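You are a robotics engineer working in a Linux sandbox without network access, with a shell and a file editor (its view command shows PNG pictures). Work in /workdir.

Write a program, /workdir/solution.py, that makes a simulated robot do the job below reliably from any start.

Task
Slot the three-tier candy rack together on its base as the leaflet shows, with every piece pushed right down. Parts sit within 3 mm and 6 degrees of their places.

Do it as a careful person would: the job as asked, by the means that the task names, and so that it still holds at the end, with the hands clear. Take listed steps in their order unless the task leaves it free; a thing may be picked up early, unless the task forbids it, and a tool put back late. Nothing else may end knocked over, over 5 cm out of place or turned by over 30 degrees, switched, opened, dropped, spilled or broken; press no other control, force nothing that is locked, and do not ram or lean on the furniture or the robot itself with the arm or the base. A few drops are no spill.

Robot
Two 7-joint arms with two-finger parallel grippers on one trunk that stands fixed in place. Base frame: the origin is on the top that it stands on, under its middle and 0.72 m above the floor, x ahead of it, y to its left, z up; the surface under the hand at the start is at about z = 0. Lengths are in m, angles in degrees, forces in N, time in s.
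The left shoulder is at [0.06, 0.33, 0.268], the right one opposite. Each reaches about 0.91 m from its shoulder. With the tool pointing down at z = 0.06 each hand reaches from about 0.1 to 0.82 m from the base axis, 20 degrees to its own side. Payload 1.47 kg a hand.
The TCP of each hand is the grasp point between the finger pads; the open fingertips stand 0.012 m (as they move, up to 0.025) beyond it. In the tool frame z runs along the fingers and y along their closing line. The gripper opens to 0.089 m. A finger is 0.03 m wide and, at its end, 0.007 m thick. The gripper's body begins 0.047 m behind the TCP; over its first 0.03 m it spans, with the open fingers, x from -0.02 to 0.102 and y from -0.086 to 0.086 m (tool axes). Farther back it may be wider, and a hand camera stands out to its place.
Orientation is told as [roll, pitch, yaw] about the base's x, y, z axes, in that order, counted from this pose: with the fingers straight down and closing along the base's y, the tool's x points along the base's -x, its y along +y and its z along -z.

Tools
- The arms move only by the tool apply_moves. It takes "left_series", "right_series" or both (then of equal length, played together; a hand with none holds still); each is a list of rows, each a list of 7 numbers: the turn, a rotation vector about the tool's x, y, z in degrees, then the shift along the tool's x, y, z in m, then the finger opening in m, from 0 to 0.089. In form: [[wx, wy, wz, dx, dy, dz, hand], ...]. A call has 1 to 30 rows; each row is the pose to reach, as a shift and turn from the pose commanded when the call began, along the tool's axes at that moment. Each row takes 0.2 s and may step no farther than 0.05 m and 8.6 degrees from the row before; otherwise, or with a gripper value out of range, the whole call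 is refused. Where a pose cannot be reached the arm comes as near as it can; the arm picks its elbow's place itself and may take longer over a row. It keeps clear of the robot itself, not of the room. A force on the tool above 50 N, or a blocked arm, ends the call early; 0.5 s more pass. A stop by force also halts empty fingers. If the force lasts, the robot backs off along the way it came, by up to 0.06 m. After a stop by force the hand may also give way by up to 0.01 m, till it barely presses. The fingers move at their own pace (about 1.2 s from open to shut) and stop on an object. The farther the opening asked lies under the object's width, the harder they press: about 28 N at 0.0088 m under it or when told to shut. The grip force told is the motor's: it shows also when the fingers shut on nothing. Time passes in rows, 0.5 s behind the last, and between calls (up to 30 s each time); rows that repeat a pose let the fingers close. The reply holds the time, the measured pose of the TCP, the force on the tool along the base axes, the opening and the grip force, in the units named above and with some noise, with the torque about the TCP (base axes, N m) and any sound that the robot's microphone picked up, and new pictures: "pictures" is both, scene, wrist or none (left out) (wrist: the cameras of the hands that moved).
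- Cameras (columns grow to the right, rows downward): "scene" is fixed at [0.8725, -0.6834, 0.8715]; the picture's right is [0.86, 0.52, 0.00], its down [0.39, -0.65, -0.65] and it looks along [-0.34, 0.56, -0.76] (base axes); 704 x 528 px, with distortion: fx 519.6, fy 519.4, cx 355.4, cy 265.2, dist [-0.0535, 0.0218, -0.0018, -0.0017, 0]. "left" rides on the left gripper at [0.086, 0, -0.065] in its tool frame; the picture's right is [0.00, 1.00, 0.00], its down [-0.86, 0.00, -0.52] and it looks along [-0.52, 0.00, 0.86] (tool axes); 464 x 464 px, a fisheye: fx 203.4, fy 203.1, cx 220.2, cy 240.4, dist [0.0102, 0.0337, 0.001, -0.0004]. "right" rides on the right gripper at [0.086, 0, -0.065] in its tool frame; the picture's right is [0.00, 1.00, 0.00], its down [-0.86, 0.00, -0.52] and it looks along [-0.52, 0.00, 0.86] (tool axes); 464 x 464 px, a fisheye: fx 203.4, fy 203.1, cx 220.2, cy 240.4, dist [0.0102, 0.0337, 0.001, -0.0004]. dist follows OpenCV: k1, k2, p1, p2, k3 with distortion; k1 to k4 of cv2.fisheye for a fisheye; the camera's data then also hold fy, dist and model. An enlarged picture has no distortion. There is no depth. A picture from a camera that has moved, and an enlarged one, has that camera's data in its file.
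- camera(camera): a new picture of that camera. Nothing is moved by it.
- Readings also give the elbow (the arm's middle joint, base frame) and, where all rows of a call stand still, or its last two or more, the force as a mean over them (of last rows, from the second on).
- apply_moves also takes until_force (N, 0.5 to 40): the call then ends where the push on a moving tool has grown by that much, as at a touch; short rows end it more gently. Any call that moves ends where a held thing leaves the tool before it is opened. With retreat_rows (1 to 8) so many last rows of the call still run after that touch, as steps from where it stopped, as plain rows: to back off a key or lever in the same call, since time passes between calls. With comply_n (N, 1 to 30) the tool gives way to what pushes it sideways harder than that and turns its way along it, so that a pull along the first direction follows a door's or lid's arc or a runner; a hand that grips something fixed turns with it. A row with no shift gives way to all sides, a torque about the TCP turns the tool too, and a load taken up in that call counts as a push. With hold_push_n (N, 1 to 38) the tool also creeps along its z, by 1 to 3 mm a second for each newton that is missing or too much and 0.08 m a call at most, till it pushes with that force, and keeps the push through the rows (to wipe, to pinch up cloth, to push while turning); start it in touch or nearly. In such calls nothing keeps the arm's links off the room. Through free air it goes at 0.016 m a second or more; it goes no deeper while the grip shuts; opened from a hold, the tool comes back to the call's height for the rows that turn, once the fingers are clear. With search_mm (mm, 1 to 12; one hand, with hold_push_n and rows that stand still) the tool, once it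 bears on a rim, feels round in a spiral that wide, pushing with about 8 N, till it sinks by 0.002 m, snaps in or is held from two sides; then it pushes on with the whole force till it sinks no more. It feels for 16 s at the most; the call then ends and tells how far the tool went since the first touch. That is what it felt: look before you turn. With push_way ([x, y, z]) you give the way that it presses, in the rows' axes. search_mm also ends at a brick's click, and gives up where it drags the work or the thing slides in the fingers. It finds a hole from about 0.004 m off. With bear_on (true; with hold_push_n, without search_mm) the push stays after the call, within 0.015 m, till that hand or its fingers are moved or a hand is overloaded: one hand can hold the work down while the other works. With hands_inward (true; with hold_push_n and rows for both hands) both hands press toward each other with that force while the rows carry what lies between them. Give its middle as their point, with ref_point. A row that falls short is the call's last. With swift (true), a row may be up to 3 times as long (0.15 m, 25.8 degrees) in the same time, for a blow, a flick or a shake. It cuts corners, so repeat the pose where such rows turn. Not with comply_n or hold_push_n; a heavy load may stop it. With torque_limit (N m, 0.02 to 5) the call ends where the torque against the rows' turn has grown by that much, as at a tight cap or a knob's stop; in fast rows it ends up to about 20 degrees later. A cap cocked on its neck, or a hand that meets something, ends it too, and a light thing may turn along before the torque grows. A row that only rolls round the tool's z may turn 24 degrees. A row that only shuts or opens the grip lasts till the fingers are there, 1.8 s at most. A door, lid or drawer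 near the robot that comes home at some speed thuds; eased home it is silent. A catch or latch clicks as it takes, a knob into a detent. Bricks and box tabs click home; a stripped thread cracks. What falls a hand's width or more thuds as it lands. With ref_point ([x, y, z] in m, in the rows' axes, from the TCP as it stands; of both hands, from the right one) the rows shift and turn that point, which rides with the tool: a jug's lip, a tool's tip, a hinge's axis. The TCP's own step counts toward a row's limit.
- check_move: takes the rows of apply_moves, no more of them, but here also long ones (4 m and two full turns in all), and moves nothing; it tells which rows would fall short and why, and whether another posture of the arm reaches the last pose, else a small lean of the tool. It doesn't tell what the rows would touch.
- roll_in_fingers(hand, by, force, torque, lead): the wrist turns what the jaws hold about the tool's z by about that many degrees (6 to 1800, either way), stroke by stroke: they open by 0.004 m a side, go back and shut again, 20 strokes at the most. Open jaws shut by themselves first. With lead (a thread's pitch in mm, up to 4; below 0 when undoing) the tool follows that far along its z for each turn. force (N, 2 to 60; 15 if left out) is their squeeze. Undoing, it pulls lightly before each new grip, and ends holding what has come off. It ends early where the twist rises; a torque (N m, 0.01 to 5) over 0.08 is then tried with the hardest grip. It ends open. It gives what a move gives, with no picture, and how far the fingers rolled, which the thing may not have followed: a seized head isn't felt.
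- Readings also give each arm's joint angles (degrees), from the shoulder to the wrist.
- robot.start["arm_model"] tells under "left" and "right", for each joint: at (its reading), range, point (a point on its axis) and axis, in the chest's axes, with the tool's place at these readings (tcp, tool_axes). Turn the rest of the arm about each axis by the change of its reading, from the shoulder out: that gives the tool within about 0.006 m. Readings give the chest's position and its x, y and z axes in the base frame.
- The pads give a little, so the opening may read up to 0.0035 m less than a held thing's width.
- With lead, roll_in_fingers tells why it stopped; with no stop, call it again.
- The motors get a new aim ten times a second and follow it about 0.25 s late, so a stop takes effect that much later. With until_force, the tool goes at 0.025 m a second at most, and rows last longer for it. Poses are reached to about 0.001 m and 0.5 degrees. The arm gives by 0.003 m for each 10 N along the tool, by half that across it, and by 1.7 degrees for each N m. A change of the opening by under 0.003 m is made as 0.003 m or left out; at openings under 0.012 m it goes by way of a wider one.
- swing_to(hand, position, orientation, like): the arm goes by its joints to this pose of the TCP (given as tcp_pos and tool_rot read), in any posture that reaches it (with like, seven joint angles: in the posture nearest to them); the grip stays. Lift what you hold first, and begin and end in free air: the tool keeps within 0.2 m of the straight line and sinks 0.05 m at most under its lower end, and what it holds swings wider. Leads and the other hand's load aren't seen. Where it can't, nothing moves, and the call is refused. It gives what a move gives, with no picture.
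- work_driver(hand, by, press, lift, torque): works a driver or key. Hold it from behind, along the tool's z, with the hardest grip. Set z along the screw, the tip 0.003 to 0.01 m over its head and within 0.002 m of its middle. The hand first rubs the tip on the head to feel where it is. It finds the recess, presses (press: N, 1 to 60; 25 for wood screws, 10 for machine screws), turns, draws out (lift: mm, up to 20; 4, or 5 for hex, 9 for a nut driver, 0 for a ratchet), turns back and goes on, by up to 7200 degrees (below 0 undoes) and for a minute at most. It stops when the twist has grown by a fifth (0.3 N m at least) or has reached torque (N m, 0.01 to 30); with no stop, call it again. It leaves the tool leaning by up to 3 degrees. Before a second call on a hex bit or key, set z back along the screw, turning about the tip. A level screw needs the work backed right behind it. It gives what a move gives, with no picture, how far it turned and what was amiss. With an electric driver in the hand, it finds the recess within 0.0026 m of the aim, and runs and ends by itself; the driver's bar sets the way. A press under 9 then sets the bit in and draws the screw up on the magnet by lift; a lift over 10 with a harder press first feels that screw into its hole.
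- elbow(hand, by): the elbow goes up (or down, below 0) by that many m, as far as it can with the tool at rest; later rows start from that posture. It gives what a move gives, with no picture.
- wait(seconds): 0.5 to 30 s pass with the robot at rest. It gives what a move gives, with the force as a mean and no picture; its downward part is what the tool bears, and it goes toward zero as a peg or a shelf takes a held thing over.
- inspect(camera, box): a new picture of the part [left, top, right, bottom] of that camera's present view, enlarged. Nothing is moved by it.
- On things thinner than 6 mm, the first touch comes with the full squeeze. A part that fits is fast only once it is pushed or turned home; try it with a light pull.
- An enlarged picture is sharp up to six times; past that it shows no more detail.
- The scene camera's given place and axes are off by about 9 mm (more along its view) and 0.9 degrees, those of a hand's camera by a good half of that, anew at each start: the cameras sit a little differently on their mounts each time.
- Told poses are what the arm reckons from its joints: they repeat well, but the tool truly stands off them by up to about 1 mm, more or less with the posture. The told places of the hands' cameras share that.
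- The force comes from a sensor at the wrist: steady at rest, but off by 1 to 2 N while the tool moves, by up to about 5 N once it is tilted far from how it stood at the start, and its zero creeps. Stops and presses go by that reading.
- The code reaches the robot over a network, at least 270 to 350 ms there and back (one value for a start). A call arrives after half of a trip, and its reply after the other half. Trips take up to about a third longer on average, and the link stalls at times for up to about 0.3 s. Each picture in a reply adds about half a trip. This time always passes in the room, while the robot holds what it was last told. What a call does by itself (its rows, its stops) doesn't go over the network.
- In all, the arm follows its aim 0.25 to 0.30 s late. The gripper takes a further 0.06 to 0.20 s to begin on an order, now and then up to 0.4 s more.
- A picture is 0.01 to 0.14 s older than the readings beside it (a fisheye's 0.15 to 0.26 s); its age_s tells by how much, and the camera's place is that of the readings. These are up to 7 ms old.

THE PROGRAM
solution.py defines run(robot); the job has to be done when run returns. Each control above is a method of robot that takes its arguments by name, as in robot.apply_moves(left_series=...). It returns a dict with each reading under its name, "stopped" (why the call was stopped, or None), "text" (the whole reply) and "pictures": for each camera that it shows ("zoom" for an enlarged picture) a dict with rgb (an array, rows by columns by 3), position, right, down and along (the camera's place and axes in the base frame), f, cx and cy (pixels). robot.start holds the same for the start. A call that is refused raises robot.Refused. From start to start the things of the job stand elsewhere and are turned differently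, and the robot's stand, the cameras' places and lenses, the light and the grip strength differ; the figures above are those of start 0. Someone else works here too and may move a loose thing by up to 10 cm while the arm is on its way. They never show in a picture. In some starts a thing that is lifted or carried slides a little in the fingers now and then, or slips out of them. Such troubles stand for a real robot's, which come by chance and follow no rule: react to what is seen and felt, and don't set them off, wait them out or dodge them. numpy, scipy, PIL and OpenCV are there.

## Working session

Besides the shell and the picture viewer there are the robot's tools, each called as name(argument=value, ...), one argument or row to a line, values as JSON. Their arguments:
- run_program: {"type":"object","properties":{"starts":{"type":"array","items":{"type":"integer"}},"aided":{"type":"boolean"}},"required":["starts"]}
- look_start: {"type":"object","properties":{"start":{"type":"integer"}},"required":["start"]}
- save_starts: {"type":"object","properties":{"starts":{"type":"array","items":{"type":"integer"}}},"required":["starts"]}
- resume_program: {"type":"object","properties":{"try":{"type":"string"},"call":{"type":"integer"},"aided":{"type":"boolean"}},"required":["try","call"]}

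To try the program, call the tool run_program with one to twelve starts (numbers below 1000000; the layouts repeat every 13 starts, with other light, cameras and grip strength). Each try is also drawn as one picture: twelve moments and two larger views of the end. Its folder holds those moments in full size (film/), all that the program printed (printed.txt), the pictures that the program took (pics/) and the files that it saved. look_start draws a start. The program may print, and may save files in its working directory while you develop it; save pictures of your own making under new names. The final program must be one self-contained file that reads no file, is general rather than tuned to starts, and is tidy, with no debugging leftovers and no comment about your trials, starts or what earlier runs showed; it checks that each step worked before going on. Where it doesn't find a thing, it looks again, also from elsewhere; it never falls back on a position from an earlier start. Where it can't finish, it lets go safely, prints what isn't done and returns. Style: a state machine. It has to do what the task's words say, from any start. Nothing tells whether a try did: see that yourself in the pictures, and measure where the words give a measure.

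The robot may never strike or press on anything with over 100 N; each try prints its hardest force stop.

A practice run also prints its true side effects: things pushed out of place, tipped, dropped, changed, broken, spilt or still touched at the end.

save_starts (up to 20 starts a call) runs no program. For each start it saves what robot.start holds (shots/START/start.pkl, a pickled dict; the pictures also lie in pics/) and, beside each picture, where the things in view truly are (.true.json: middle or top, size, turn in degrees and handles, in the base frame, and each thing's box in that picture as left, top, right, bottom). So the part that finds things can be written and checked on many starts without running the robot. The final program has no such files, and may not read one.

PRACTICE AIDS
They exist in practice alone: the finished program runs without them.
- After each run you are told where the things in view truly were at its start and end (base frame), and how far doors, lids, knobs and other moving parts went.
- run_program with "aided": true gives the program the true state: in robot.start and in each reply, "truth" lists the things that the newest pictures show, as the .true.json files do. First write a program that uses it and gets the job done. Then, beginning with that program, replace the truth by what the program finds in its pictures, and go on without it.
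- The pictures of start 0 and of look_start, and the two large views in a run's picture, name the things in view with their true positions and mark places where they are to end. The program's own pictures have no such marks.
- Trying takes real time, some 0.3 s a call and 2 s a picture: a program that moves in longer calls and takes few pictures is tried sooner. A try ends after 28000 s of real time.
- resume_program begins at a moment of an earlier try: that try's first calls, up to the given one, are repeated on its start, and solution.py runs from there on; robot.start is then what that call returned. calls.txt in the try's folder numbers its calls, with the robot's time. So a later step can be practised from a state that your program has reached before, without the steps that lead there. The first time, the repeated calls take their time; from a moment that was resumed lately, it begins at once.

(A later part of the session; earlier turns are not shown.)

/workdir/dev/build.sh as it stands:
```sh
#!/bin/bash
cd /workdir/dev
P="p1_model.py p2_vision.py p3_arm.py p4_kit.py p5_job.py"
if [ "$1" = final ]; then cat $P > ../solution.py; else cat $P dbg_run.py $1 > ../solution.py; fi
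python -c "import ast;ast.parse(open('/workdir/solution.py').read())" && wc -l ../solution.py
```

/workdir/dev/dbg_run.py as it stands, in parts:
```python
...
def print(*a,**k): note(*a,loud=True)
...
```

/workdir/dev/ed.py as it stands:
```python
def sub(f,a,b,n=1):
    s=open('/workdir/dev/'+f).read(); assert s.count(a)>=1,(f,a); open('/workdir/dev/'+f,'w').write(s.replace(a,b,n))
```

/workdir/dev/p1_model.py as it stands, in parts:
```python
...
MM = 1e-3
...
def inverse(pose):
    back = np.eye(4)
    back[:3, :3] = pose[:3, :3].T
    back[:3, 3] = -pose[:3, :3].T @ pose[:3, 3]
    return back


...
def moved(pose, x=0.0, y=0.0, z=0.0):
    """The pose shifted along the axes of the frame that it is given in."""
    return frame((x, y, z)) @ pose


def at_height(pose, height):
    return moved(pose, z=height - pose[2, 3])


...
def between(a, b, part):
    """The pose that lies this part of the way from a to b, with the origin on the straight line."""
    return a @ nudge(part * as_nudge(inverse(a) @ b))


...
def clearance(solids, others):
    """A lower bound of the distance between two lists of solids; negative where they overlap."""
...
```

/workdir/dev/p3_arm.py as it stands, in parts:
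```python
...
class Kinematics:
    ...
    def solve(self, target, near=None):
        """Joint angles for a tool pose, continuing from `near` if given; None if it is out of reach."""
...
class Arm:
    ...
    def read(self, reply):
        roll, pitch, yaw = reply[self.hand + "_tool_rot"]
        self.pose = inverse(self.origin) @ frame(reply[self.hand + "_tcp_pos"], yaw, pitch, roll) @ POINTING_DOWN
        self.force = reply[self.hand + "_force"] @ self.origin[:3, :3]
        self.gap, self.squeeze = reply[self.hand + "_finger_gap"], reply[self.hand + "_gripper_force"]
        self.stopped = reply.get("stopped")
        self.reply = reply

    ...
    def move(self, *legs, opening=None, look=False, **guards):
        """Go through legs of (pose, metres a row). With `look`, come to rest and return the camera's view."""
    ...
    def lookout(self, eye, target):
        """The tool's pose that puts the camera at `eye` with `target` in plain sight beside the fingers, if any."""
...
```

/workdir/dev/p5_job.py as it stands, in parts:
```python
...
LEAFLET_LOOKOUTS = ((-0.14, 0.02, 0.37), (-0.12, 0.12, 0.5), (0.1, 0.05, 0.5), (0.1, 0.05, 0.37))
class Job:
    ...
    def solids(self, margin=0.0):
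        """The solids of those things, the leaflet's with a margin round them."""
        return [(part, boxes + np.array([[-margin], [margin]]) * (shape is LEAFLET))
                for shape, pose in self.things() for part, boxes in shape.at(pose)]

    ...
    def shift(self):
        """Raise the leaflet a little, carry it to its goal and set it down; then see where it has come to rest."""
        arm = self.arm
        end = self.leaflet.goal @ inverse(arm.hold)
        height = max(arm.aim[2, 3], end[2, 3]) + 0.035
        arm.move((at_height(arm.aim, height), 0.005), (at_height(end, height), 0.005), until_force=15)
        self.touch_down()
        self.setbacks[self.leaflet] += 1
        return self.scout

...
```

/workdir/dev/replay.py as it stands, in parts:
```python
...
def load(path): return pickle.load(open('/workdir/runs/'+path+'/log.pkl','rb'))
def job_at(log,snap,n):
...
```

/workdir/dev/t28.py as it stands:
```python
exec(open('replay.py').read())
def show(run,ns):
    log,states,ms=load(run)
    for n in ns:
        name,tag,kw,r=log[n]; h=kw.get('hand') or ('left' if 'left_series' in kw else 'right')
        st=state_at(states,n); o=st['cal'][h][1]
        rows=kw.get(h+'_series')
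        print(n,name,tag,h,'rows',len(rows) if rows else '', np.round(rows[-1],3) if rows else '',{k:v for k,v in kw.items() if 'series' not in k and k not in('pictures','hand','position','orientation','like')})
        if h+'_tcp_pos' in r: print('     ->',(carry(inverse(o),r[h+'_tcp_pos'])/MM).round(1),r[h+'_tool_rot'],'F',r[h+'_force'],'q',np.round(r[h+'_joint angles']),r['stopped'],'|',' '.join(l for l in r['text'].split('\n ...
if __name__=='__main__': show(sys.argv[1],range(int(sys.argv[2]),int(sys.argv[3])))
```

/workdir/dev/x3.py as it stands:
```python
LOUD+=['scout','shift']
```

```bash
cd /workdir/dev; python - <<'E'
from ed import sub
sub('p5_job.py','''        """Raise the leaflet a little, carry it to its goal and set it down; then see where it has come to rest."""
        arm = self.arm
        end = self.leaflet.goal @ inverse(arm.hold)
        height = max(arm.aim[2, 3], end[2, 3]) + 0.035
        arm.move((at_height(arm.aim, height), 0.005), (at_height(end, height), 0.005), until_force=15)
''','''        """Raise the leaflet, aslant if it is tucked under a piece, and set it down at its goal; then see where it rests."""
        arm, pieces = self.arm, [solid for piece in self.pieces for solid in piece.solids()]
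        end = self.leaflet.goal @ inverse(arm.hold)
        height = max(arm.aim[2, 3], end[2, 3]) + 0.035
        up = max((at_height(moved(arm.aim, x, y), height) for x, y in ((0, 0), (0, 0.04), (0, -0.04), (-0.04, 0))),
                 key=lambda up: min(0.0, *(clearance(arm.solids(between(arm.aim, up, t)), pieces) for t in (0.2, 0.4, 0.7))))
        arm.move((up, 0.004), (at_height(end, height), 0.005), until_force=15)
''')
E
cat > t35.py <<'E'
exec(open('replay.py').read())
for run in sys.argv[1:]:
    log,states,ms=load(run)
    st=[s for s in states if s['name']=='shift'][0]
    job=job_at(log,st['before'],st['n0']-1); arm=job.arm
    pieces=[solid for piece in job.pieces for solid in piece.solids()]
    for x,y in ((0, 0), (0, 0.04), (0, -0.04), (-0.04, 0)):
        up=moved(arm.aim,x,y,0.035); print(run,x,y,[round(clearance(arm.solids(between(arm.aim, up, t)), pieces)/MM,1) for t in (0.2,0.4,0.7)])
E
python t35.py 019_start35 019_start34; ./build.sh x3.py
```

```text
019_start35 0 0 [-3.5, -4.8, 5.7]
019_start35 0 0.04 [1.1, 8.3, 20.9]
019_start35 0 -0.04 [-8.0, -4.8, -5.4]
019_start35 -0.04 0 [-3.5, -4.8, 6.0]
019_start34 0 0 [-2.9, -1.2, 7.0]
019_start34 0 0.04 [0.9, 2.9, 7.1]
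019_start34 0 -0.04 [-8.9, -3.4, 10.9]
019_start34 -0.04 0 [-0.6, 3.4, 10.9]
1920 ../solution.py
```

run_program(
  starts=[47,48,27,28,29,30,31,32],
  aided=true,
)

```text
start 47: the program ran to its end; ended at 1745 s after 722 calls; force stops 1, the hardest at 53 N; side effects: none; picture: runs/020_start47/film.png
truly, at the start (base frame, m): stepped rack side middle [0.214, -0.15, 0.083], turned 45.0 degrees; stepped rack side middle [0.177, -0.113, 0.083], turned 45.0 degrees; slotted rack shelf middle [0.779, 0.134, 0.029], turned 45.0 degrees; slotted rack shelf middle [0.657, 0.252, 0.029], turned 45.0 degrees; slotted rack shelf middle [0.718, 0.194, 0.029], turned 45.0 degrees; rack lip middle [0.361, -0.297, 0.052], turned 45.0 degrees; rack lip middle [0.324, -0.26, 0.052], turned 45.0 degrees; rack lip middle [0.287, -0.223, 0.052], turned 45.0 degrees; rack header middle [0.25, -0.187, 0.07], turned 45.0 degrees; lane divider middle [0.536, 0.246, 0.033], turned 135.0 degrees; lane divider middle [0.569, 0.279, 0.033], turned 135.0 degrees; lane divider middle [0.6, 0.309, 0.033], turned 136.0 degrees; candy rack base middle [0.481, 0.007, 0.022], turned 45.0 degrees; rack jig board middle [0.481, 0.007, 0.023], turned 45.0 degrees; candy rack leaflet middle [0.575, 0.482, 0.093], turned 152.0 degrees
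truly, at the end (base frame, m): stepped rack side middle [0.439, -0.147, 0.084], turned 121.0 degrees; stepped rack side middle [0.611, -0.043, 0.084], turned 121.0 degrees; slotted rack shelf middle [0.525, -0.095, 0.109], turned 31.0 degrees; slotted rack shelf middle [0.557, -0.148, 0.084], turned 31.0 degrees; slotted rack shelf middle [0.493, -0.042, 0.134], turned 31.0 degrees; rack lip middle [0.573, -0.174, 0.067], turned 31.0 degrees; rack lip middle [0.541, -0.121, 0.092], turned 31.0 degrees; rack lip middle [0.509, -0.068, 0.117], turned 31.0 degrees; rack header middle [0.477, -0.015, 0.16], turned 31.0 degrees; lane divider middle [0.529, -0.165, 0.097], turned 121.0 degrees; lane divider middle [0.586, -0.131, 0.097], turned 121.0 degrees; lane divider middle [0.497, -0.112, 0.122], turned 121.0 degrees; lane divider middle [0.554, -0.078, 0.122], turned 121.0 degrees; lane divider middle [0.493, -0.042, 0.147], turned 121.0 degrees; candy rack leaflet middle [0.479, 0.245, 0.083], turned -141.0 degrees
 scout leaflet 844.2 leaflet [-444.1  353.7   67.1] [-53.  -0.  24.] cpu 16.4
   MOVED 357 approach leaflet drawer divider to [-472.1  -50.1 -190. ] 90 0 by 60
leaflet: it is not where it was
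369 shift leaflet 912.8  cpu 0.1
   MOVED 373 scout leaflet candy rack leaflet to [-302.4  367.1   64. ] 204 94 by 48
   MOVED 374 scout leaflet candy rack leaflet to [-329.9  360.8   59. ] 204 94 by 29
373 scout leaflet 931.4 leaflet [-328.6  361.2   79.7] [-58.   0.  24.] cpu 11.8
394 shift leaflet 970.3  cpu 0.1
   MOVED 397 scout leaflet candy rack leaflet to [-311.6  365.    64. ] 204 94 by 9
   MOVED 398 scout leaflet candy rack leaflet to [-378.   342.4  145. ] 204 97 by 100
   MOVED 399 scout leaflet stepped rack side to [  78.8 -138.5   55. ] 166 0 by 88
   MOVED 399 scout leaflet stepped rack side to [126.9  56.7  55. ] 166 0 by 135
   MOVED 399 scout leaflet slotted rack shelf to [102.8 -40.9  80. ] 76 0 by 63
   MOVED 399 scout leaflet slotted rack shelf to [162.9 -55.7  55. ] 76 0 by 67
   MOVED 399 scout leaflet slotted rack shelf to [ 42.7 -26.  105. ] 76 0 by 55
   MOVED 399 scout leaflet rack lip to [192.6 -62.8  38. ] 76 0 by 119
   MOVED 399 scout leaflet rack lip to [132.5 -47.9  63. ] 76 0 by 67
   MOVED 399 scout leaflet rack lip to [ 72.4 -33.1  88. ] 76 0 by 60
   MOVED 399 scout leaflet rack header to [ 12.3 -18.2 131. ] 76 0 by 108
   MOVED 399 scout leaflet lane divider to [155.1 -87.5  68. ] 166 0 by 109
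   MOVED 399 scout leaflet lane divider to [171.4 -23.2  68. ] 166 0 by 66
   MOVED 399 scout leaflet lane divider to [ 95.  -72.7  93. ] 166 0 by 58
   MOVED 399 scout leaflet candy rack leaflet to [-121.3  184.7   95. ] -95 102 by 259
   MOVED 400 scout leaflet candy rack leaflet to [-170.1  167.    54. ] -96 96 by 66
   MOVED 404 scout leaflet lane divider to [ 42.7 -26.  118. ] 166 0 by 51
   MOVED 406 scout leaflet candy rack base to [102.8 -40.9  -7. ] 76 0 by 111
   MOVED 406 scout leaflet rack jig board to [102.8 -40.9  -6. ] 76 0 by 111
397 scout leaflet 986.3 leaflet NONE cpu 10.7
   MOVED 410 inspect  lane divider to [111.3  -8.3  93. ] 166 0 by 61
left side: it does not sit in its place
421 search left side 1367.4 r [  0.7 100.2  -1.2] [-0. -0. -0.] LOST true-est [126.3 -43.4   1.2] tilt 0 cpu 171.3
left side: it is nowhere to be seen
572 search left side 1733.4 r [  0.7 100.2  -1.2] [-0. -0. -0.] LOST true-est [126.3 -43.4   1.2] tilt 0 cpu 156.8
left side: it is nowhere to be seen
Not done: left side, putting the leaflet back

start 48: the program ran to its end; ended at 1028 s after 429 calls; force stops 0; side effects: none; picture: runs/020_start48/film.png
truly, at the start (base frame, m): stepped rack side middle [0.214, -0.15, 0.083], turned 45.0 degrees; stepped rack side middle [0.177, -0.113, 0.083], turned 45.0 degrees; slotted rack shelf middle [0.779, 0.132, 0.029], turned 45.0 degrees; slotted rack shelf middle [0.659, 0.253, 0.029], turned 45.0 degrees; slotted rack shelf middle [0.719, 0.193, 0.029], turned 45.0 degrees; rack lip middle [0.361, -0.297, 0.052], turned 45.0 degrees; rack lip middle [0.324, -0.261, 0.052], turned 45.0 degrees; rack lip middle [0.287, -0.224, 0.052], turned 45.0 degrees; rack header middle [0.251, -0.187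, 0.07], turned 45.0 degrees; lane divider middle [0.537, 0.245, 0.033], turned 135.0 degrees; lane divider middle [0.57, 0.278, 0.033], turned 135.0 degrees; lane divider middle [0.603, 0.31, 0.033], turned 135.0 degrees; lane divider middle [0.636, 0.342, 0.033], turned 135.0 degrees; lane divider middle [0.665, 0.37, 0.036], turned 137.0 degrees; candy rack base middle [0.481, 0.006, 0.022], turned 45.0 degrees; rack jig board middle [0.482, 0.006, 0.023], turned 45.0 degrees
truly, at the end (base frame, m): stepped rack side middle [0.41, -0.064, 0.084], turned 135.0 degrees; stepped rack side middle [0.552, 0.077, 0.084], turned 135.0 degrees; slotted rack shelf middle [0.481, 0.006, 0.109], turned 45.0 degrees; slotted rack shelf middle [0.525, -0.037, 0.084], turned 45.0 degrees; slotted rack shelf middle [0.437, 0.051, 0.134], turned 45.0 degrees; rack lip middle [0.547, -0.059, 0.067], turned 45.0 degrees; rack lip middle [0.503, -0.015, 0.092], turned 45.0 degrees; rack lip middle [0.459, 0.029, 0.117], turned 45.0 degrees; rack header middle [0.416, 0.073, 0.16], turned 45.0 degrees; lane divider middle [0.502, -0.061, 0.097], turned 135.0 degrees; lane divider middle [0.549, -0.014, 0.097], turned 135.0 degrees; lane divider middle [0.457, -0.017, 0.122], turned 135.0 degrees; lane divider middle [0.504, 0.03, 0.122], turned 135.0 degrees; lane divider middle [0.438, 0.051, 0.147], turned 135.0 degrees; candy rack leaflet middle [0.752, 0.465, 0.249], turned -139.0 degrees
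20 scout  73.1 leaflet [-145.3  519.2  220.4] [-34.  34. -98.] cpu 18.2
40 shift leaflet 123.6  cpu 0.1
   MOVED 44 scout leaflet candy rack leaflet to [-350.4  481.7  198. ] -94 34 by 232
44 scout leaflet 140.3 leaflet [-372.4  479.9  200.2] [-30.  34. -94.] cpu 17.7
   TEXT 219 lift header stopped in row 4 (right hand): the held thing left the tool; the commanded pose is now the measured one
header: it slipped out of the fingers
221 search header 565.5 r [ -25.4 -298.2  -13.9] [  0.   0. -90.] loose true-est [-1.1  1.  -1.1] tilt 0 cpu 9.3
   MOVED 317 find divider 4 lane divider to [-128.4  392.6    4. ] 180 0 by 7
divider 4: it slipped out of the fingers
327 search divider 4 812.6 l [-133.1  345.3   -5.1] [ 0. -2. -0.] loose true-est [4.3 1.4 0.1] tilt 0 cpu 13.4
400 shift leaflet 975.6  cpu 0.1
   MOVED 404 scout leaflet candy rack leaflet to [-132.7  515.6  220. ] -94 32 by 10
404 scout leaflet 993.3 leaflet [-155.   515.1  220.9] [-32.  32. -94.] cpu 16.7
The rack is assembled.
TRUE worst 0.8 mm, tilt 0, clock 1027

start 27: the program ran to its end; ended at 954 s after 384 calls; force stops 0; side effects: none; picture: runs/020_start27/film.png
truly, at the start (base frame, m): stepped rack side middle [0.214, -0.15, 0.083], turned 45.0 degrees; stepped rack side middle [0.177, -0.113, 0.083], turned 45.0 degrees; slotted rack shelf middle [0.779, 0.134, 0.029], turned 45.0 degrees; slotted rack shelf middle [0.658, 0.254, 0.029], turned 45.0 degrees; slotted rack shelf middle [0.718, 0.194, 0.029], turned 45.0 degrees; rack lip middle [0.361, -0.297, 0.052], turned 45.0 degrees; rack lip middle [0.324, -0.26, 0.052], turned 45.0 degrees; rack lip middle [0.287, -0.223, 0.052], turned 45.0 degrees; rack header middle [0.25, -0.187, 0.07], turned 45.0 degrees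; lane divider middle [0.536, 0.246, 0.033], turned 135.0 degrees; lane divider middle [0.569, 0.279, 0.033], turned 135.0 degrees; lane divider middle [0.601, 0.311, 0.033], turned 135.0 degrees; lane divider middle [0.634, 0.344, 0.033], turned 135.0 degrees; lane divider middle [0.666, 0.376, 0.033], turned 135.0 degrees; candy rack leaflet middle [0.534, 0.482, 0.133], turned 48.0 degrees; candy rack base middle [0.481, 0.007, 0.022], turned 45.0 degrees
truly, at the end (base frame, m): stepped rack side middle [0.41, -0.063, 0.084], turned 135.0 degrees; stepped rack side middle [0.552, 0.077, 0.084], turned 135.0 degrees; slotted rack shelf middle [0.481, 0.007, 0.109], turned 45.0 degrees; slotted rack shelf middle [0.525, -0.037, 0.084], turned 45.0 degrees; slotted rack shelf middle [0.437, 0.051, 0.134], turned 45.0 degrees; rack lip middle [0.546, -0.059, 0.067], turned 45.0 degrees; rack lip middle [0.503, -0.015, 0.092], turned 45.0 degrees; rack lip middle [0.459, 0.029, 0.117], turned 45.0 degrees; rack header middle [0.416, 0.073, 0.16], turned 45.0 degrees; lane divider middle [0.501, -0.061, 0.097], turned 135.0 degrees; lane divider middle [0.548, -0.014, 0.097], turned 135.0 degrees; lane divider middle [0.458, -0.016, 0.122], turned 135.0 degrees; lane divider middle [0.505, 0.03, 0.122], turned 135.0 degrees; lane divider middle [0.437, 0.05, 0.147], turned 135.0 degrees; candy rack leaflet middle [0.534, 0.482, 0.133], turned 48.0 degrees
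21 scout  77.1 leaflet [-279.   375.4  104.4] [-30.  -0.  93.] cpu 18.8
   TEXT 41 transport left side stopped in row 7 (right hand): the held thing left the tool; the commanded pose is now the measured one
left side: it slipped out of the fingers
   MOVED 43 search left side stepped rack side to [-110.  -231.1   67. ] 98 13 by 73
43 search left side 174.0 l [-107.6 -243.4   14.1] [  0. -13. -82.] loose true-est [-0.6  0.  -0.7] tilt 13 cpu 38.1
   TEXT 157 lift shelf 3 stopped in row 4 (left hand): the held thing left the tool; the commanded pose is now the measured one
shelf 3: it slipped out of the fingers
   MOVED 159 search shelf 3 slotted rack shelf to [ 37.8 301.4   0. ] 90 0 by 3
159 search shelf 3 430.4 l [ 38.3 300.4   4.9] [ 0. -0. 90.] loose true-est [-0.6  1.  -0.4] tilt 0 cpu 19.5
The rack is assembled.
TRUE worst 1.1 mm, tilt 0, clock 953

start 28: the program ran to its end; ended at 748 s after 313 calls; force stops 0; side effects: none; picture: runs/020_start28/film.png
truly, at the start (base frame, m): stepped rack side middle [0.214, -0.15, 0.083], turned 45.0 degrees; stepped rack side middle [0.177, -0.113, 0.083], turned 45.0 degrees; slotted rack shelf middle [0.779, 0.134, 0.029], turned 45.0 degrees; slotted rack shelf middle [0.658, 0.254, 0.029], turned 45.0 degrees; slotted rack shelf middle [0.718, 0.194, 0.029], turned 45.0 degrees; rack lip middle [0.361, -0.297, 0.052], turned 45.0 degrees; rack lip middle [0.324, -0.26, 0.052], turned 45.0 degrees; rack lip middle [0.287, -0.223, 0.052], turned 45.0 degrees; rack header middle [0.25, -0.187, 0.07], turned 45.0 degrees; lane divider middle [0.536, 0.246, 0.033], turned 135.0 degrees; lane divider middle [0.569, 0.279, 0.033], turned 135.0 degrees; lane divider middle [0.601, 0.311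, 0.033], turned 135.0 degrees; lane divider middle [0.634, 0.344, 0.033], turned 135.0 degrees; lane divider middle [0.666, 0.376, 0.033], turned 135.0 degrees; candy rack leaflet middle [0.495, 0.484, 0.133], turned 46.0 degrees; candy rack base middle [0.481, 0.007, 0.022], turned 45.0 degrees
truly, at the end (base frame, m): stepped rack side middle [0.41, -0.064, 0.084], turned 135.0 degrees; stepped rack side middle [0.552, 0.078, 0.084], turned 135.0 degrees; slotted rack shelf middle [0.481, 0.007, 0.109], turned 45.0 degrees; slotted rack shelf middle [0.525, -0.037, 0.084], turned 45.0 degrees; slotted rack shelf middle [0.437, 0.051, 0.134], turned 45.0 degrees; rack lip middle [0.547, -0.058, 0.067], turned 45.0 degrees; rack lip middle [0.503, -0.014, 0.092], turned 45.0 degrees; rack lip middle [0.459, 0.029, 0.117], turned 45.0 degrees; rack header middle [0.415, 0.072, 0.16], turned 45.0 degrees; lane divider middle [0.502, -0.06, 0.097], turned 134.0 degrees; lane divider middle [0.549, -0.013, 0.097], turned 135.0 degrees; lane divider middle [0.458, -0.016, 0.122], turned 135.0 degrees; lane divider middle [0.505, 0.03, 0.122], turned 135.0 degrees; lane divider middle [0.437, 0.051, 0.147], turned 135.0 degrees; candy rack leaflet middle [0.495, 0.484, 0.133], turned 46.0 degrees
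21 scout  75.0 leaflet [-307.5  347.   103.9] [-29.  -0.  91.] cpu 18.7
The rack is assembled.
TRUE worst 1.0 mm, tilt 0, clock 747

start 29: the program ran to its end; ended at 751 s after 310 calls; force stops 0; side effects: none; picture: runs/020_start29/film.png
truly, at the start (base frame, m): stepped rack side middle [0.457, -0.355, 0.083], turned 90.0 degrees; stepped rack side middle [0.405, -0.355, 0.083], turned 90.0 degrees; slotted rack shelf middle [0.656, 0.245, 0.029], turned 90.0 degrees; slotted rack shelf middle [0.486, 0.245, 0.029], turned 90.0 degrees; slotted rack shelf middle [0.571, 0.245, 0.029], turned 90.0 degrees; rack lip middle [0.665, -0.355, 0.052], turned 90.0 degrees; rack lip middle [0.613, -0.355, 0.052], turned 90.0 degrees; rack lip middle [0.561, -0.355, 0.052], turned 90.0 degrees; rack header middle [0.509, -0.355, 0.07], turned 90.0 degrees; lane divider middle [0.405, 0.153, 0.033], turned 180.0 degrees; lane divider middle [0.405, 0.199, 0.033], turned 180.0 degrees; lane divider middle [0.405, 0.245, 0.033], turned 180.0 degrees; lane divider middle [0.405, 0.291, 0.033], turned 180.0 degrees; lane divider middle [0.405, 0.337, 0.033], turned 180.0 degrees; candy rack base middle [0.535, -0.055, 0.022], turned 90.0 degrees; candy rack leaflet middle [0.227, 0.277, 0.133], turned 88.0 degrees
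truly, at the end (base frame, m): stepped rack side middle [0.535, -0.155, 0.084], turned 180.0 degrees; stepped rack side middle [0.535, 0.045, 0.084], turned 180.0 degrees; slotted rack shelf middle [0.535, -0.055, 0.109], turned 90.0 degrees; slotted rack shelf middle [0.597, -0.056, 0.084], turned 90.0 degrees; slotted rack shelf middle [0.473, -0.056, 0.134], turned 90.0 degrees; rack lip middle [0.628, -0.055, 0.067], turned 90.0 degrees; rack lip middle [0.566, -0.056, 0.092], turned 90.0 degrees; rack lip middle [0.504, -0.055, 0.117], turned 90.0 degrees; rack header middle [0.442, -0.055, 0.16], turned 90.0 degrees; lane divider middle [0.597, -0.089, 0.097], turned -180.0 degrees; lane divider middle [0.598, -0.022, 0.097], turned 180.0 degrees; lane divider middle [0.535, -0.088, 0.122], turned 180.0 degrees; lane divider middle [0.536, -0.022, 0.122], turned 180.0 degrees; lane divider middle [0.473, -0.056, 0.147], turned 179.0 degrees; painted trim middle [0.37, 0.76, 0.189], turned -90.0 degrees; routing template middle [0.22, 0.76, 0.189], turned -90.0 degrees
21 scout  69.5 leaflet NONE cpu 1.0
The rack is assembled.
TRUE worst 1.0 mm, tilt 0, clock 750

start 30: the program ran to its end; ended at 729 s after 307 calls; force stops 0; side effects: none; picture: runs/020_start30/film.png
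truly, at the start (base frame, m): stepped rack side middle [0.457, -0.355, 0.083], turned 90.0 degrees; stepped rack side middle [0.405, -0.355, 0.083], turned 90.0 degrees; slotted rack shelf middle [0.656, 0.245, 0.029], turned 90.0 degrees; slotted rack shelf middle [0.486, 0.245, 0.029], turned 90.0 degrees; slotted rack shelf middle [0.571, 0.245, 0.029], turned 90.0 degrees; rack lip middle [0.665, -0.355, 0.052], turned 90.0 degrees; rack lip middle [0.613, -0.355, 0.052], turned 90.0 degrees; rack lip middle [0.561, -0.355, 0.052], turned 90.0 degrees; rack header middle [0.509, -0.355, 0.07], turned 90.0 degrees; lane divider middle [0.405, 0.153, 0.033], turned 180.0 degrees; lane divider middle [0.405, 0.199, 0.033], turned 180.0 degrees; lane divider middle [0.405, 0.245, 0.033], turned 180.0 degrees; lane divider middle [0.405, 0.291, 0.033], turned 180.0 degrees; lane divider middle [0.405, 0.337, 0.033], turned 180.0 degrees; candy rack base middle [0.535, -0.055, 0.022], turned 90.0 degrees; candy rack leaflet middle [0.23, 0.291, 0.133], turned 90.0 degrees
truly, at the end (base frame, m): stepped rack side middle [0.535, -0.155, 0.084], turned 180.0 degrees; stepped rack side middle [0.535, 0.045, 0.084], turned 180.0 degrees; slotted rack shelf middle [0.535, -0.055, 0.109], turned 90.0 degrees; slotted rack shelf middle [0.597, -0.055, 0.084], turned 90.0 degrees; slotted rack shelf middle [0.473, -0.055, 0.134], turned 90.0 degrees; rack lip middle [0.628, -0.056, 0.067], turned 90.0 degrees; rack lip middle [0.566, -0.055, 0.092], turned 90.0 degrees; rack lip middle [0.504, -0.055, 0.117], turned 90.0 degrees; rack header middle [0.442, -0.055, 0.16], turned 90.0 degrees; lane divider middle [0.597, -0.088, 0.097], turned -180.0 degrees; lane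 divider middle [0.597, -0.022, 0.097], turned 180.0 degrees; lane divider middle [0.535, -0.089, 0.122], turned -180.0 degrees; lane divider middle [0.535, -0.023, 0.122], turned -180.0 degrees; lane divider middle [0.472, -0.055, 0.147], turned 179.0 degrees; painted trim middle [0.37, 0.76, 0.189], turned -90.0 degrees; routing template middle [0.22, 0.76, 0.189], turned -90.0 degrees
21 scout  69.5 leaflet NONE cpu 0.8
The rack is assembled.
TRUE worst 1.3 mm, tilt 0, clock 728

start 31: the program ran to its end; ended at 854 s after 347 calls; force stops 0; side effects: none; picture: runs/020_start31/film.png
truly, at the start (base frame, m): stepped rack side middle [0.214, -0.15, 0.083], turned 45.0 degrees; stepped rack side middle [0.177, -0.113, 0.083], turned 45.0 degrees; slotted rack shelf middle [0.779, 0.134, 0.029], turned 45.0 degrees; slotted rack shelf middle [0.658, 0.254, 0.029], turned 45.0 degrees; slotted rack shelf middle [0.718, 0.194, 0.029], turned 45.0 degrees; rack lip middle [0.361, -0.297, 0.052], turned 45.0 degrees; rack lip middle [0.324, -0.26, 0.052], turned 45.0 degrees; rack lip middle [0.287, -0.223, 0.052], turned 45.0 degrees; rack header middle [0.25, -0.187, 0.07], turned 45.0 degrees; lane divider middle [0.536, 0.246, 0.033], turned 135.0 degrees; lane divider middle [0.569, 0.279, 0.033], turned 135.0 degrees; lane divider middle [0.601, 0.311, 0.033], turned 135.0 degrees; lane divider middle [0.634, 0.344, 0.033], turned 135.0 degrees; lane divider middle [0.666, 0.376, 0.033], turned 135.0 degrees; candy rack leaflet middle [0.523, 0.469, 0.133], turned 47.0 degrees; candy rack base middle [0.481, 0.007, 0.022], turned 45.0 degrees
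truly, at the end (base frame, m): stepped rack side middle [0.41, -0.064, 0.084], turned 135.0 degrees; stepped rack side middle [0.552, 0.078, 0.084], turned 135.0 degrees; slotted rack shelf middle [0.481, 0.007, 0.109], turned 45.0 degrees; slotted rack shelf middle [0.524, -0.037, 0.084], turned 45.0 degrees; slotted rack shelf middle [0.437, 0.051, 0.134], turned 45.0 degrees; rack lip middle [0.546, -0.059, 0.067], turned 45.0 degrees; rack lip middle [0.503, -0.015, 0.092], turned 45.0 degrees; rack lip middle [0.459, 0.029, 0.117], turned 45.0 degrees; rack header middle [0.415, 0.073, 0.16], turned 45.0 degrees; lane divider middle [0.501, -0.06, 0.097], turned 135.0 degrees; lane divider middle [0.548, -0.013, 0.097], turned 135.0 degrees; lane divider middle [0.458, -0.016, 0.122], turned 135.0 degrees; lane divider middle [0.505, 0.031, 0.122], turned 135.0 degrees; lane divider middle [0.437, 0.051, 0.147], turned 136.0 degrees; candy rack leaflet middle [0.523, 0.469, 0.133], turned 47.0 degrees
20 scout  75.7 leaflet [-278.5  356.6  103.1] [-30.  -0.  91.] cpu 18.2
   TEXT 191 lift header stopped in row 4 (right hand): the held thing left the tool; the commanded pose is now the measured one
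header: it slipped out of the fingers
   MOVED 193 search header rack header to [ -26.6 -296.1   41. ] 90 0 by 4
193 search header 507.1 r [ -25.5 -296.7  -14.7] [  0.   0. -90.] loose true-est [-1.   0.6 -0.3] tilt 0 cpu 9.3
The rack is assembled.
TRUE worst 0.9 mm, tilt 0, clock 852

start 32: the program ran to its end; ended at 969 s after 390 calls; force stops 0; side effects: none; picture: runs/020_start32/film.png
truly, at the start (base frame, m): stepped rack side middle [0.214, -0.15, 0.083], turned 45.0 degrees; stepped rack side middle [0.177, -0.113, 0.083], turned 45.0 degrees; slotted rack shelf middle [0.779, 0.134, 0.029], turned 45.0 degrees; slotted rack shelf middle [0.658, 0.254, 0.029], turned 45.0 degrees; slotted rack shelf middle [0.718, 0.194, 0.029], turned 45.0 degrees; rack lip middle [0.361, -0.297, 0.052], turned 45.0 degrees; rack lip middle [0.324, -0.26, 0.052], turned 45.0 degrees; rack lip middle [0.287, -0.223, 0.052], turned 45.0 degrees; rack header middle [0.25, -0.187, 0.07], turned 45.0 degrees; lane divider middle [0.536, 0.246, 0.033], turned 135.0 degrees; lane divider middle [0.569, 0.279, 0.033], turned 135.0 degrees; lane divider middle [0.601, 0.311, 0.033], turned 135.0 degrees; lane divider middle [0.634, 0.344, 0.033], turned 135.0 degrees; lane divider middle [0.666, 0.376, 0.033], turned 135.0 degrees; candy rack base middle [0.481, 0.007, 0.022], turned 45.0 degrees; rack jig board middle [0.481, 0.007, 0.023], turned 45.0 degrees
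truly, at the end (base frame, m): stepped rack side middle [0.41, -0.064, 0.084], turned 135.0 degrees; stepped rack side middle [0.551, 0.078, 0.084], turned 135.0 degrees; slotted rack shelf middle [0.481, 0.007, 0.109], turned 45.0 degrees; slotted rack shelf middle [0.525, -0.037, 0.084], turned 45.0 degrees; slotted rack shelf middle [0.436, 0.051, 0.134], turned 45.0 degrees; rack lip middle [0.546, -0.058, 0.067], turned 45.0 degrees; rack lip middle [0.502, -0.015, 0.092], turned 45.0 degrees; rack lip middle [0.459, 0.029, 0.117], turned 45.0 degrees; rack header middle [0.415, 0.073, 0.16], turned 45.0 degrees; lane divider middle [0.501, -0.06, 0.097], turned 135.0 degrees; lane divider middle [0.548, -0.014, 0.097], turned 135.0 degrees; lane divider middle [0.458, -0.016, 0.122], turned 135.0 degrees; lane divider middle [0.505, 0.031, 0.122], turned 135.0 degrees; lane divider middle [0.436, 0.051, 0.147], turned 135.0 degrees; candy rack leaflet middle [0.493, 0.499, 0.133], turned 34.0 degrees
20 scout  76.7 leaflet [-319.7  352.9  104.2] [-29.  -0.  79.] cpu 17.1
   TEXT 56 lift right side stopped in row 8 (right hand): the held thing left the tool; the commanded pose is now the measured one
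right side: it slipped out of the fingers
   MOVED 58 search right side stepped rack side to [ -78.9 -304.6   54. ] 90 0 by 5
58 search right side 259.9 r [ -77.1 -304.6   -1.7] [  0.  -0. -90.] loose true-est [-1.7 -0.   0.7] tilt 0 cpu 53.4
   TEXT 201 lift lip 2 stopped in row 8 (right hand): the held thing left the tool; the commanded pose is now the measured one
lip 2: it slipped out of the fingers
203 search lip 2 548.2 r [  78.2 -301.6  -16.2] [-0. -0. 90.] loose true-est [-0.8  0.6  1.7] tilt 0 cpu 8.4
The rack is assembled.
TRUE worst 1.5 mm, tilt 0, clock 968
```

```bash
cd /workdir/dev; grep -v "match\|measure" ../runs/020_start47/notes.txt | grep -n -i "leaflet" | cut -c1-220 | head -60
```

```text
5:21 scout  74.3 leaflet [-268.5  403.1   85.9] [-60.  -0.  17.] cpu 17.7
7:   MOVED 34 find leaflet lane divider to [-130.5  346.6    4. ] 180 0 by 49
8:   MOVED 34 find leaflet lane divider to [-130.5  391.9    4. ] 180 0 by 45
9:33 find leaflet 99.6 l [-268.6  403.4   85.5] [-60.  -0.  17.] loose true-est [  3.8 -17.6 -11.3] tilt 92 grip 84 w3 direct cpu 2.0
10:36 approach leaflet 103.2 l [-268.6  403.4   85.5] [-60.  -0.  17.] loose true-est [  3.8 -17.6 -11.3] tilt 92 grip 84 w3 direct cpu 0.4
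11:leaflet: it is not where it was
12:38 recover leaflet 105.8  cpu 0.0
13:39 choose leaflet 105.8  cpu 0.0
14:39 find leaflet 117.5 l [-268.8  403.9   85.2] [-59.  -0.  17.] loose true-est [  4.  -18.1 -11.1] tilt 92 grip 85 w3 direct cpu 2.1
15:44 approach leaflet 121.3 l [-268.9  404.1   85. ] [-59.  -0.  17.] loose true-est [  4.2 -18.4 -10.9] tilt 92 grip 85 w3 direct cpu 0.3
16:46 grasp leaflet 127.8 at [168.2 -25.8 -43.6   1.   -0.1   0. ] F [-0.3  0.6  2. ] true-est [  4.  -16.4 -12.3] tilt 92 cpu 0.0
17:48 shift leaflet 141.4  cpu 0.1
18:   MOVED 52 scout leaflet candy rack leaflet to [-445.2  354.4   47. ] 204 99 by 183
19:52 scout leaflet 160.4 leaflet [-443.8  354.    66.8] [-53.  -0.  24.] cpu 17.9
20:66 choose leaflet 160.4  cpu 0.0
147:337 find leaflet 824.3 l [-443.8  354.    66.8] [-53.  -0.  24.] LOST true-est [  6.2 -16.5 -11.7] tilt 99 grip 85 w3 direct cpu 1.2
148:341 scout leaflet 844.2 leaflet [-444.1  353.7   67.1] [-53.  -0.  24.] cpu 16.4
149:354 choose leaflet 844.2  cpu 0.0
150:354 find leaflet 868.6 l [-444.   353.4   67.2] [-53.   0.  24.] loose true-est [  6.5 -15.9 -12.2] tilt 99 grip 85 w3 direct cpu 2.2
151:   MOVED 357 approach leaflet drawer divider to [-472.1  -50.1 -190. ] 90 0 by 60
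152:357 approach leaflet 872.5 l [-444.   353.4   67.2] [-53.   0.  24.] loose true-est [  6.5 -15.9 -12.2] tilt 99 grip 85 w3 direct cpu 0.3
153:leaflet: it is not where it was
154:359 recover leaflet 875.1  cpu 0.0
155:360 choose leaflet 875.1  cpu 0.0
156:360 find leaflet 887.4 l [-445.2  353.9   66.3] [-52.   0.  25.] loose true-est [  7.8 -16.4 -11.5] tilt 99 grip 94 w3 direct cpu 3.2
157:365 approach leaflet 891.5 l [-445.2  353.6   66.8] [-52.   0.  25.] loose true-est [  7.8 -16.1 -11.9] tilt 99 grip 94 w3 direct cpu 0.3
158:367 grasp leaflet 897.9 at [-182.5   16.5   -6.8    8.2   -6.3    4.1] F [-0.1 -0.1  2.9] true-est [  6.4 -15.2 -13.6] tilt 99 cpu 0.0
159:369 shift leaflet 912.8  cpu 0.1
160:   MOVED 373 scout leaflet candy rack leaflet to [-302.4  367.1   64. ] 204 94 by 48
161:   MOVED 374 scout leaflet candy rack leaflet to [-329.9  360.8   59. ] 204 94 by 29
162:373 scout leaflet 931.4 leaflet [-328.6  361.2   79.7] [-58.   0.  24.] cpu 11.8
163:387 choose leaflet 931.4  cpu 0.0
164:387 find leaflet 950.4 l [-328.3  360.6   80.8] [-58.  -0.  24.] loose true-est [  5.7 -16.1 -12.2] tilt 94 grip 94 w3 direct cpu 1.9
165:390 approach leaflet 954.1 l [-328.3  360.6   81. ] [-58.  -0.  24.] loose true-est [  5.7 -16.  -12.4] tilt 94 grip 94 w3 direct cpu 0.3
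166:392 grasp leaflet 960.4 at [-68.8  -9.5 -23.    3.   -6.3   3.4] F [ 0.7 -1.6  3.9] true-est [  4.5 -15.3 -14.2] tilt 93 cpu 0.0
167:394 shift leaflet 970.3  cpu 0.1
168:   MOVED 397 scout leaflet candy rack leaflet to [-311.6  365.    64. ] 204 94 by 9
169:   MOVED 398 scout leaflet candy rack leaflet to [-378.   342.4  145. ] 204 97 by 100
170:   MOVED 399 scout leaflet stepped rack side to [  78.8 -138.5   55. ] 166 0 by 88
171:   MOVED 399 scout leaflet stepped rack side to [126.9  56.7  55. ] 166 0 by 135
172:   MOVED 399 scout leaflet slotted rack shelf to [102.8 -40.9  80. ] 76 0 by 63
173:   MOVED 399 scout leaflet slotted rack shelf to [162.9 -55.7  55. ] 76 0 by 67
174:   MOVED 399 scout leaflet slotted rack shelf to [ 42.7 -26.  105. ] 76 0 by 55
175:   MOVED 399 scout leaflet rack lip to [192.6 -62.8  38. ] 76 0 by 119
176:   MOVED 399 scout leaflet rack lip to [132.5 -47.9  63. ] 76 0 by 67
177:   MOVED 399 scout leaflet rack lip to [ 72.4 -33.1  88. ] 76 0 by 60
178:   MOVED 399 scout leaflet rack header to [ 12.3 -18.2 131. ] 76 0 by 108
179:   MOVED 399 scout leaflet lane divider to [155.1 -87.5  68. ] 166 0 by 109
180:   MOVED 399 scout leaflet lane divider to [171.4 -23.2  68. ] 166 0 by 66
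181:   MOVED 399 scout leaflet lane divider to [ 95.  -72.7  93. ] 166 0 by 58
182:   MOVED 399 scout leaflet candy rack leaflet to [-121.3  184.7   95. ] -95 102 by 259
183:   MOVED 400 scout leaflet candy rack leaflet to [-170.1  167.    54. ] -96 96 by 66
184:   MOVED 404 scout leaflet lane divider to [ 42.7 -26.  118. ] 166 0 by 51
185:   MOVED 406 scout leaflet candy rack base to [102.8 -40.9  -7. ] 76 0 by 111
186:   MOVED 406 scout leaflet rack jig board to [102.8 -40.9  -6. ] 76 0 by 111
187:397 scout leaflet 986.3 leaflet NONE cpu 10.7
188:409 choose leaflet 986.3  cpu 0.0
203:Not done: left side, putting the leaflet back
```

View /workdir/runs/020_start47/film.png

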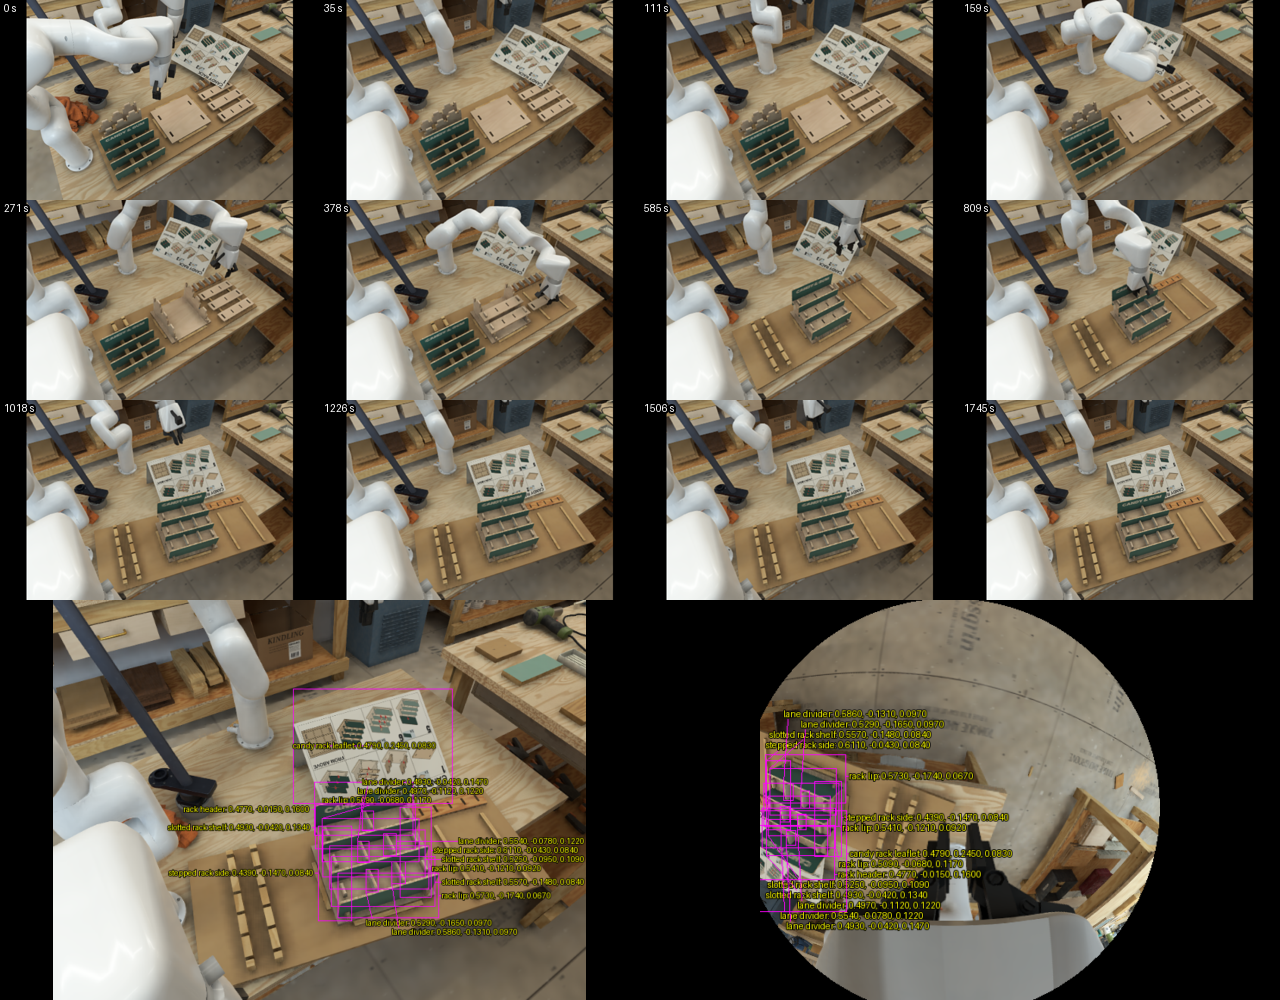

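```bash
cd /workdir/dev; python t28.py 020_start47 392 401 | cut -c1-230; python t28.py 020_start29 19 32 | cut -c1-200; cat > t36.py <<'E'
exec(open('replay.py').read())
for run in ('020_start29','020_start28'):
    log,states,ms=load(run)
    st=[s for s in states if s['name']=='scout'][0]
    job=job_at(log,st['before'],st['n0']-1); arm=job.arms[1]; c=np.array([-0.25, 0.38, 0.1]); print('shoulder',arm.chain.shoulder)
    for eye in LEAFLET_LOOKOUTS:
        p=arm.lookout(np.array(eye),c); print(run,eye,None if p is None else (p[:3,3],arm.chain.solve(p).round()))
E
python t36.py
```

```text
392 apply_moves grasp leaflet left rows 13 [ 0.01 -0.01 -0.08 -0.   -0.    0.07  0.02] {'until_force': 7}
     -> [-542.5  320.   113.1] [-90.1, -32.2, 69.5] F [0.4, 0.7, -1.6] q [-93.  25.   6. 137.  73.  93.  76.] None | left joints allow a turn about the tool's z of: [250.0, -100.0]
393 apply_moves grasp leaflet left rows 1 [0. 0. 0. 0. 0. 0. 0.] {}
     -> [-541.5  320.2  115.2] [-90.3, -33.1, 69.4] F [-0.6, -1.6, 3.9] q [-93.  25.   7. 137.  73.  93.  76.] None | left joints allow a turn about the tool's z of: [250.0, -100.0]
394 apply_moves shift leaflet left rows 29 [ 3.8   6.38 -2.05 -0.06 -0.01  0.08  0.  ] {'until_force': 15}
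     -> [-485.3  392.5  151.3] [-90.1, -30.3, 62.2] F [0.8, 0.8, -4.5] q [-85.  26.  13. 127.  78.  90.  88.] None | left joints allow a turn about the tool's z of: [260.0, -80.0]
395 apply_moves shift leaflet left rows 5 [ 0.    0.    0.   -0.01 -0.02 -0.    0.  ] {'until_force': 4}
     -> [-486.1  391.9  170.4] [-90.1, -30.3, 62.2] F [0.6, 0.6, -4.6] q [-85.  23.  13. 128.  78.  91.  90.] None | left joints allow a turn about the tool's z of: [260.0, -80.0]
396 apply_moves shift leaflet left rows 1 [0.   0.   0.   0.   0.   0.   0.02] {}
     -> [-486.2  392.3  170.2] [-90.0, -30.3, 62.2] F [0.6, 0.8, -3.1] q [-85.  23.  13. 128.  78.  91.  90.] None | left joints allow a turn about the tool's z of: [260.0, -80.0]
397 apply_moves scout leaflet left rows 3 [ 0.    0.    0.    0.    0.   -0.07  0.02] {}
     -> [-553.1  372.1  170.6] [-90.1, -30.3, 62.2] F [0.8, 0.7, -3.2] q [-90.  25.   8. 124.  71.  98.  91.] None | left joints allow a turn about the tool's z of: [270.0, -80.0]
398 apply_moves scout leaflet left rows 4 [ 0.    0.    0.   -0.09 -0.15 -0.    0.02] {}
     -> [-552.   371.3  346.5] [-89.9, -30.4, 62.0] F [0.7, 0.1, -3.6] q [-90.   4.   7. 122.  77. 107. 112.] None | left joints allow a turn about the tool's z of: [280.0, -60.0]
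399 swing_to scout leaflet left rows   {}
     -> [-326.7   90.1  297. ] [-23.3, 0.7, -131.6] F [-0.3, -5.2, -2.3] q [  7. -27.   8. 125.  -8. 101.  62.] stopped (left hand): the force on the tool passed its limit at 53 N (the readings are from after the stop); the comman
400 swing_to scout leaflet left rows   {}
     -> [-210.   131.1  442.2] [-40.1, 5.3, 155.9] F [1.0, -0.4, 0.4] q [ 36. -20.   2. 107. -40.  98.  11.] None | 
19 swing_to register  left rows   {}
     -> [-165.1  604.4  334. ] [0.3, 0.2, -145.1] F [-0.2, 0.1, -0.2] q [-35. -19.  -1. 114.   0.  85.  -0.] None | 
20 inspect register  right rows   {'camera': 'scene', 'box': [239, 214, 430, 357]}
21 swing_to scout  left rows   {}
     -> [-214.6   97.6  373.7] [-37.9, -32.7, 155.3] F [-0.2, 0.4, 0.3] q [ 60.  23.   1.  63. -22. 138.  14.] None | 
22 apply_moves scout  left rows 1 [0.   0.   0.   0.   0.   0.   0.01] {}
     -> [-214.4   97.9  373.2] [-37.9, -32.7, 155.3] F [-0.4, 0.4, 0.2] q [ 60.  23.   1.  64. -22. 138.  14.] None | left joints allow a turn about the tool's z of: [200.0, -170.0]
23 inspect scout  right rows   {'camera': 'left', 'box': [80, 42, 362, 325]}
24 swing_to scout  left rows   {}
     -> [-198.8  189.8  477.1] [-19.7, -22.4, 150.8] F [-0.3, 0.4, 0.3] q [ 49.   6.  -3.  62. -18. 137.   3.] None | 
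25 apply_moves scout  left rows 1 [0.   0.   0.   0.   0.   0.   0.01] {}
     -> [-199.6  189.2  476.3] [-19.6, -22.5, 150.8] F [-0.4, 0.3, 0.1] q [ 50.   6.  -3.  62. -18. 137.   4.] None | left joints allow a turn about the tool's z of: [180.0, -170.0]
26 inspect scout  right rows   {'camera': 'left', 'box': [86, 47, 355, 316]}
27 swing_to find left side left rows   {}
     -> [-164.2  604.2  334.6] [0.3, 0.0, -144.9] F [-0.2, 0.6, 0.3] q [-35. -19.  -0. 113.   0.  85.   0.] None | 
28 swing_to find left side right rows   {}
     -> [-130.1 -300.   334. ] [-0.2, 0.0, 89.8] F [0.2, 0.2, 0.0] q [ -5. -26.   1. 119.   0.  86.  86.] None | 
29 apply_moves find left side right rows 5 [0.   0.   0.   0.   0.   0.1  0.03] {}
     -> [-130.3 -300.2  234.4] [-0.2, 0.0, 89.8] F [-0.3, 0.0, 0.4] q [ -5. -26.   1. 136.   0.  70.  86.] None | right joints allow a turn about the tool's z of: [160.0, -330.0]
30 apply_moves approach left side right rows 6 [ 0.    0.    0.24 -0.   -0.    0.08  0.03] {}
     -> [-129.2 -300.   153.3] [0.1, 0.0, 89.4] F [-0.1, 0.1, 0.2] q [ -6. -21.   2. 146.   1.  56.  86.] None | right joints allow a turn about the tool's z of: [140.0, -310.0]
31 apply_moves grasp left side right rows 12 [ 0.    0.   -0.2   0.    0.    0.07  0.03] {'until_force': 7}
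     -> [-128.8 -301.    83.7] [0.1, 0.0, 89.9] F [-0.2, 0.3, 0.6] q [ -6. -13.   2. 151.   0.  42.  85.] None | right joints allow a turn about the tool's z of: [90.0, -310.0]
shoulder [-0.48  0.39  0.24]
020_start29 (-0.14, 0.02, 0.37) (array([-0.21,  0.1 ,  0.37]), array([ 60.,  23.,   0.,  64., -22., 138.,  14.]))
020_start29 (-0.12, 0.12, 0.5) (array([-0.2 ,  0.19,  0.48]), array([ 47.,   6.,   0.,  62., -18., 137.,   4.]))
020_start29 (0.1, 0.05, 0.5) None
020_start29 (0.1, 0.05, 0.37) None
shoulder [-0.53 -0.07  0.24]
020_start28 (-0.14, 0.02, 0.37) (array([-0.23,  0.06,  0.33]), array([ 59., -28.,   0., 135., -50.,  96.,  29.]))
020_start28 (-0.12, 0.12, 0.5) (array([-0.21,  0.13,  0.44]), array([ 37., -21.,   0., 106., -37.,  97.,  11.]))
020_start28 (0.1, 0.05, 0.5) (array([-0.08,  0.05,  0.47]), array([ 52.,  19.,   0.,  57., -45., 124.,   4.]))
020_start28 (0.1, 0.05, 0.37) (array([-0.05,  0.05,  0.35]), array([ 53.,  29.,   0.,  67., -47., 120.,  17.]))
```

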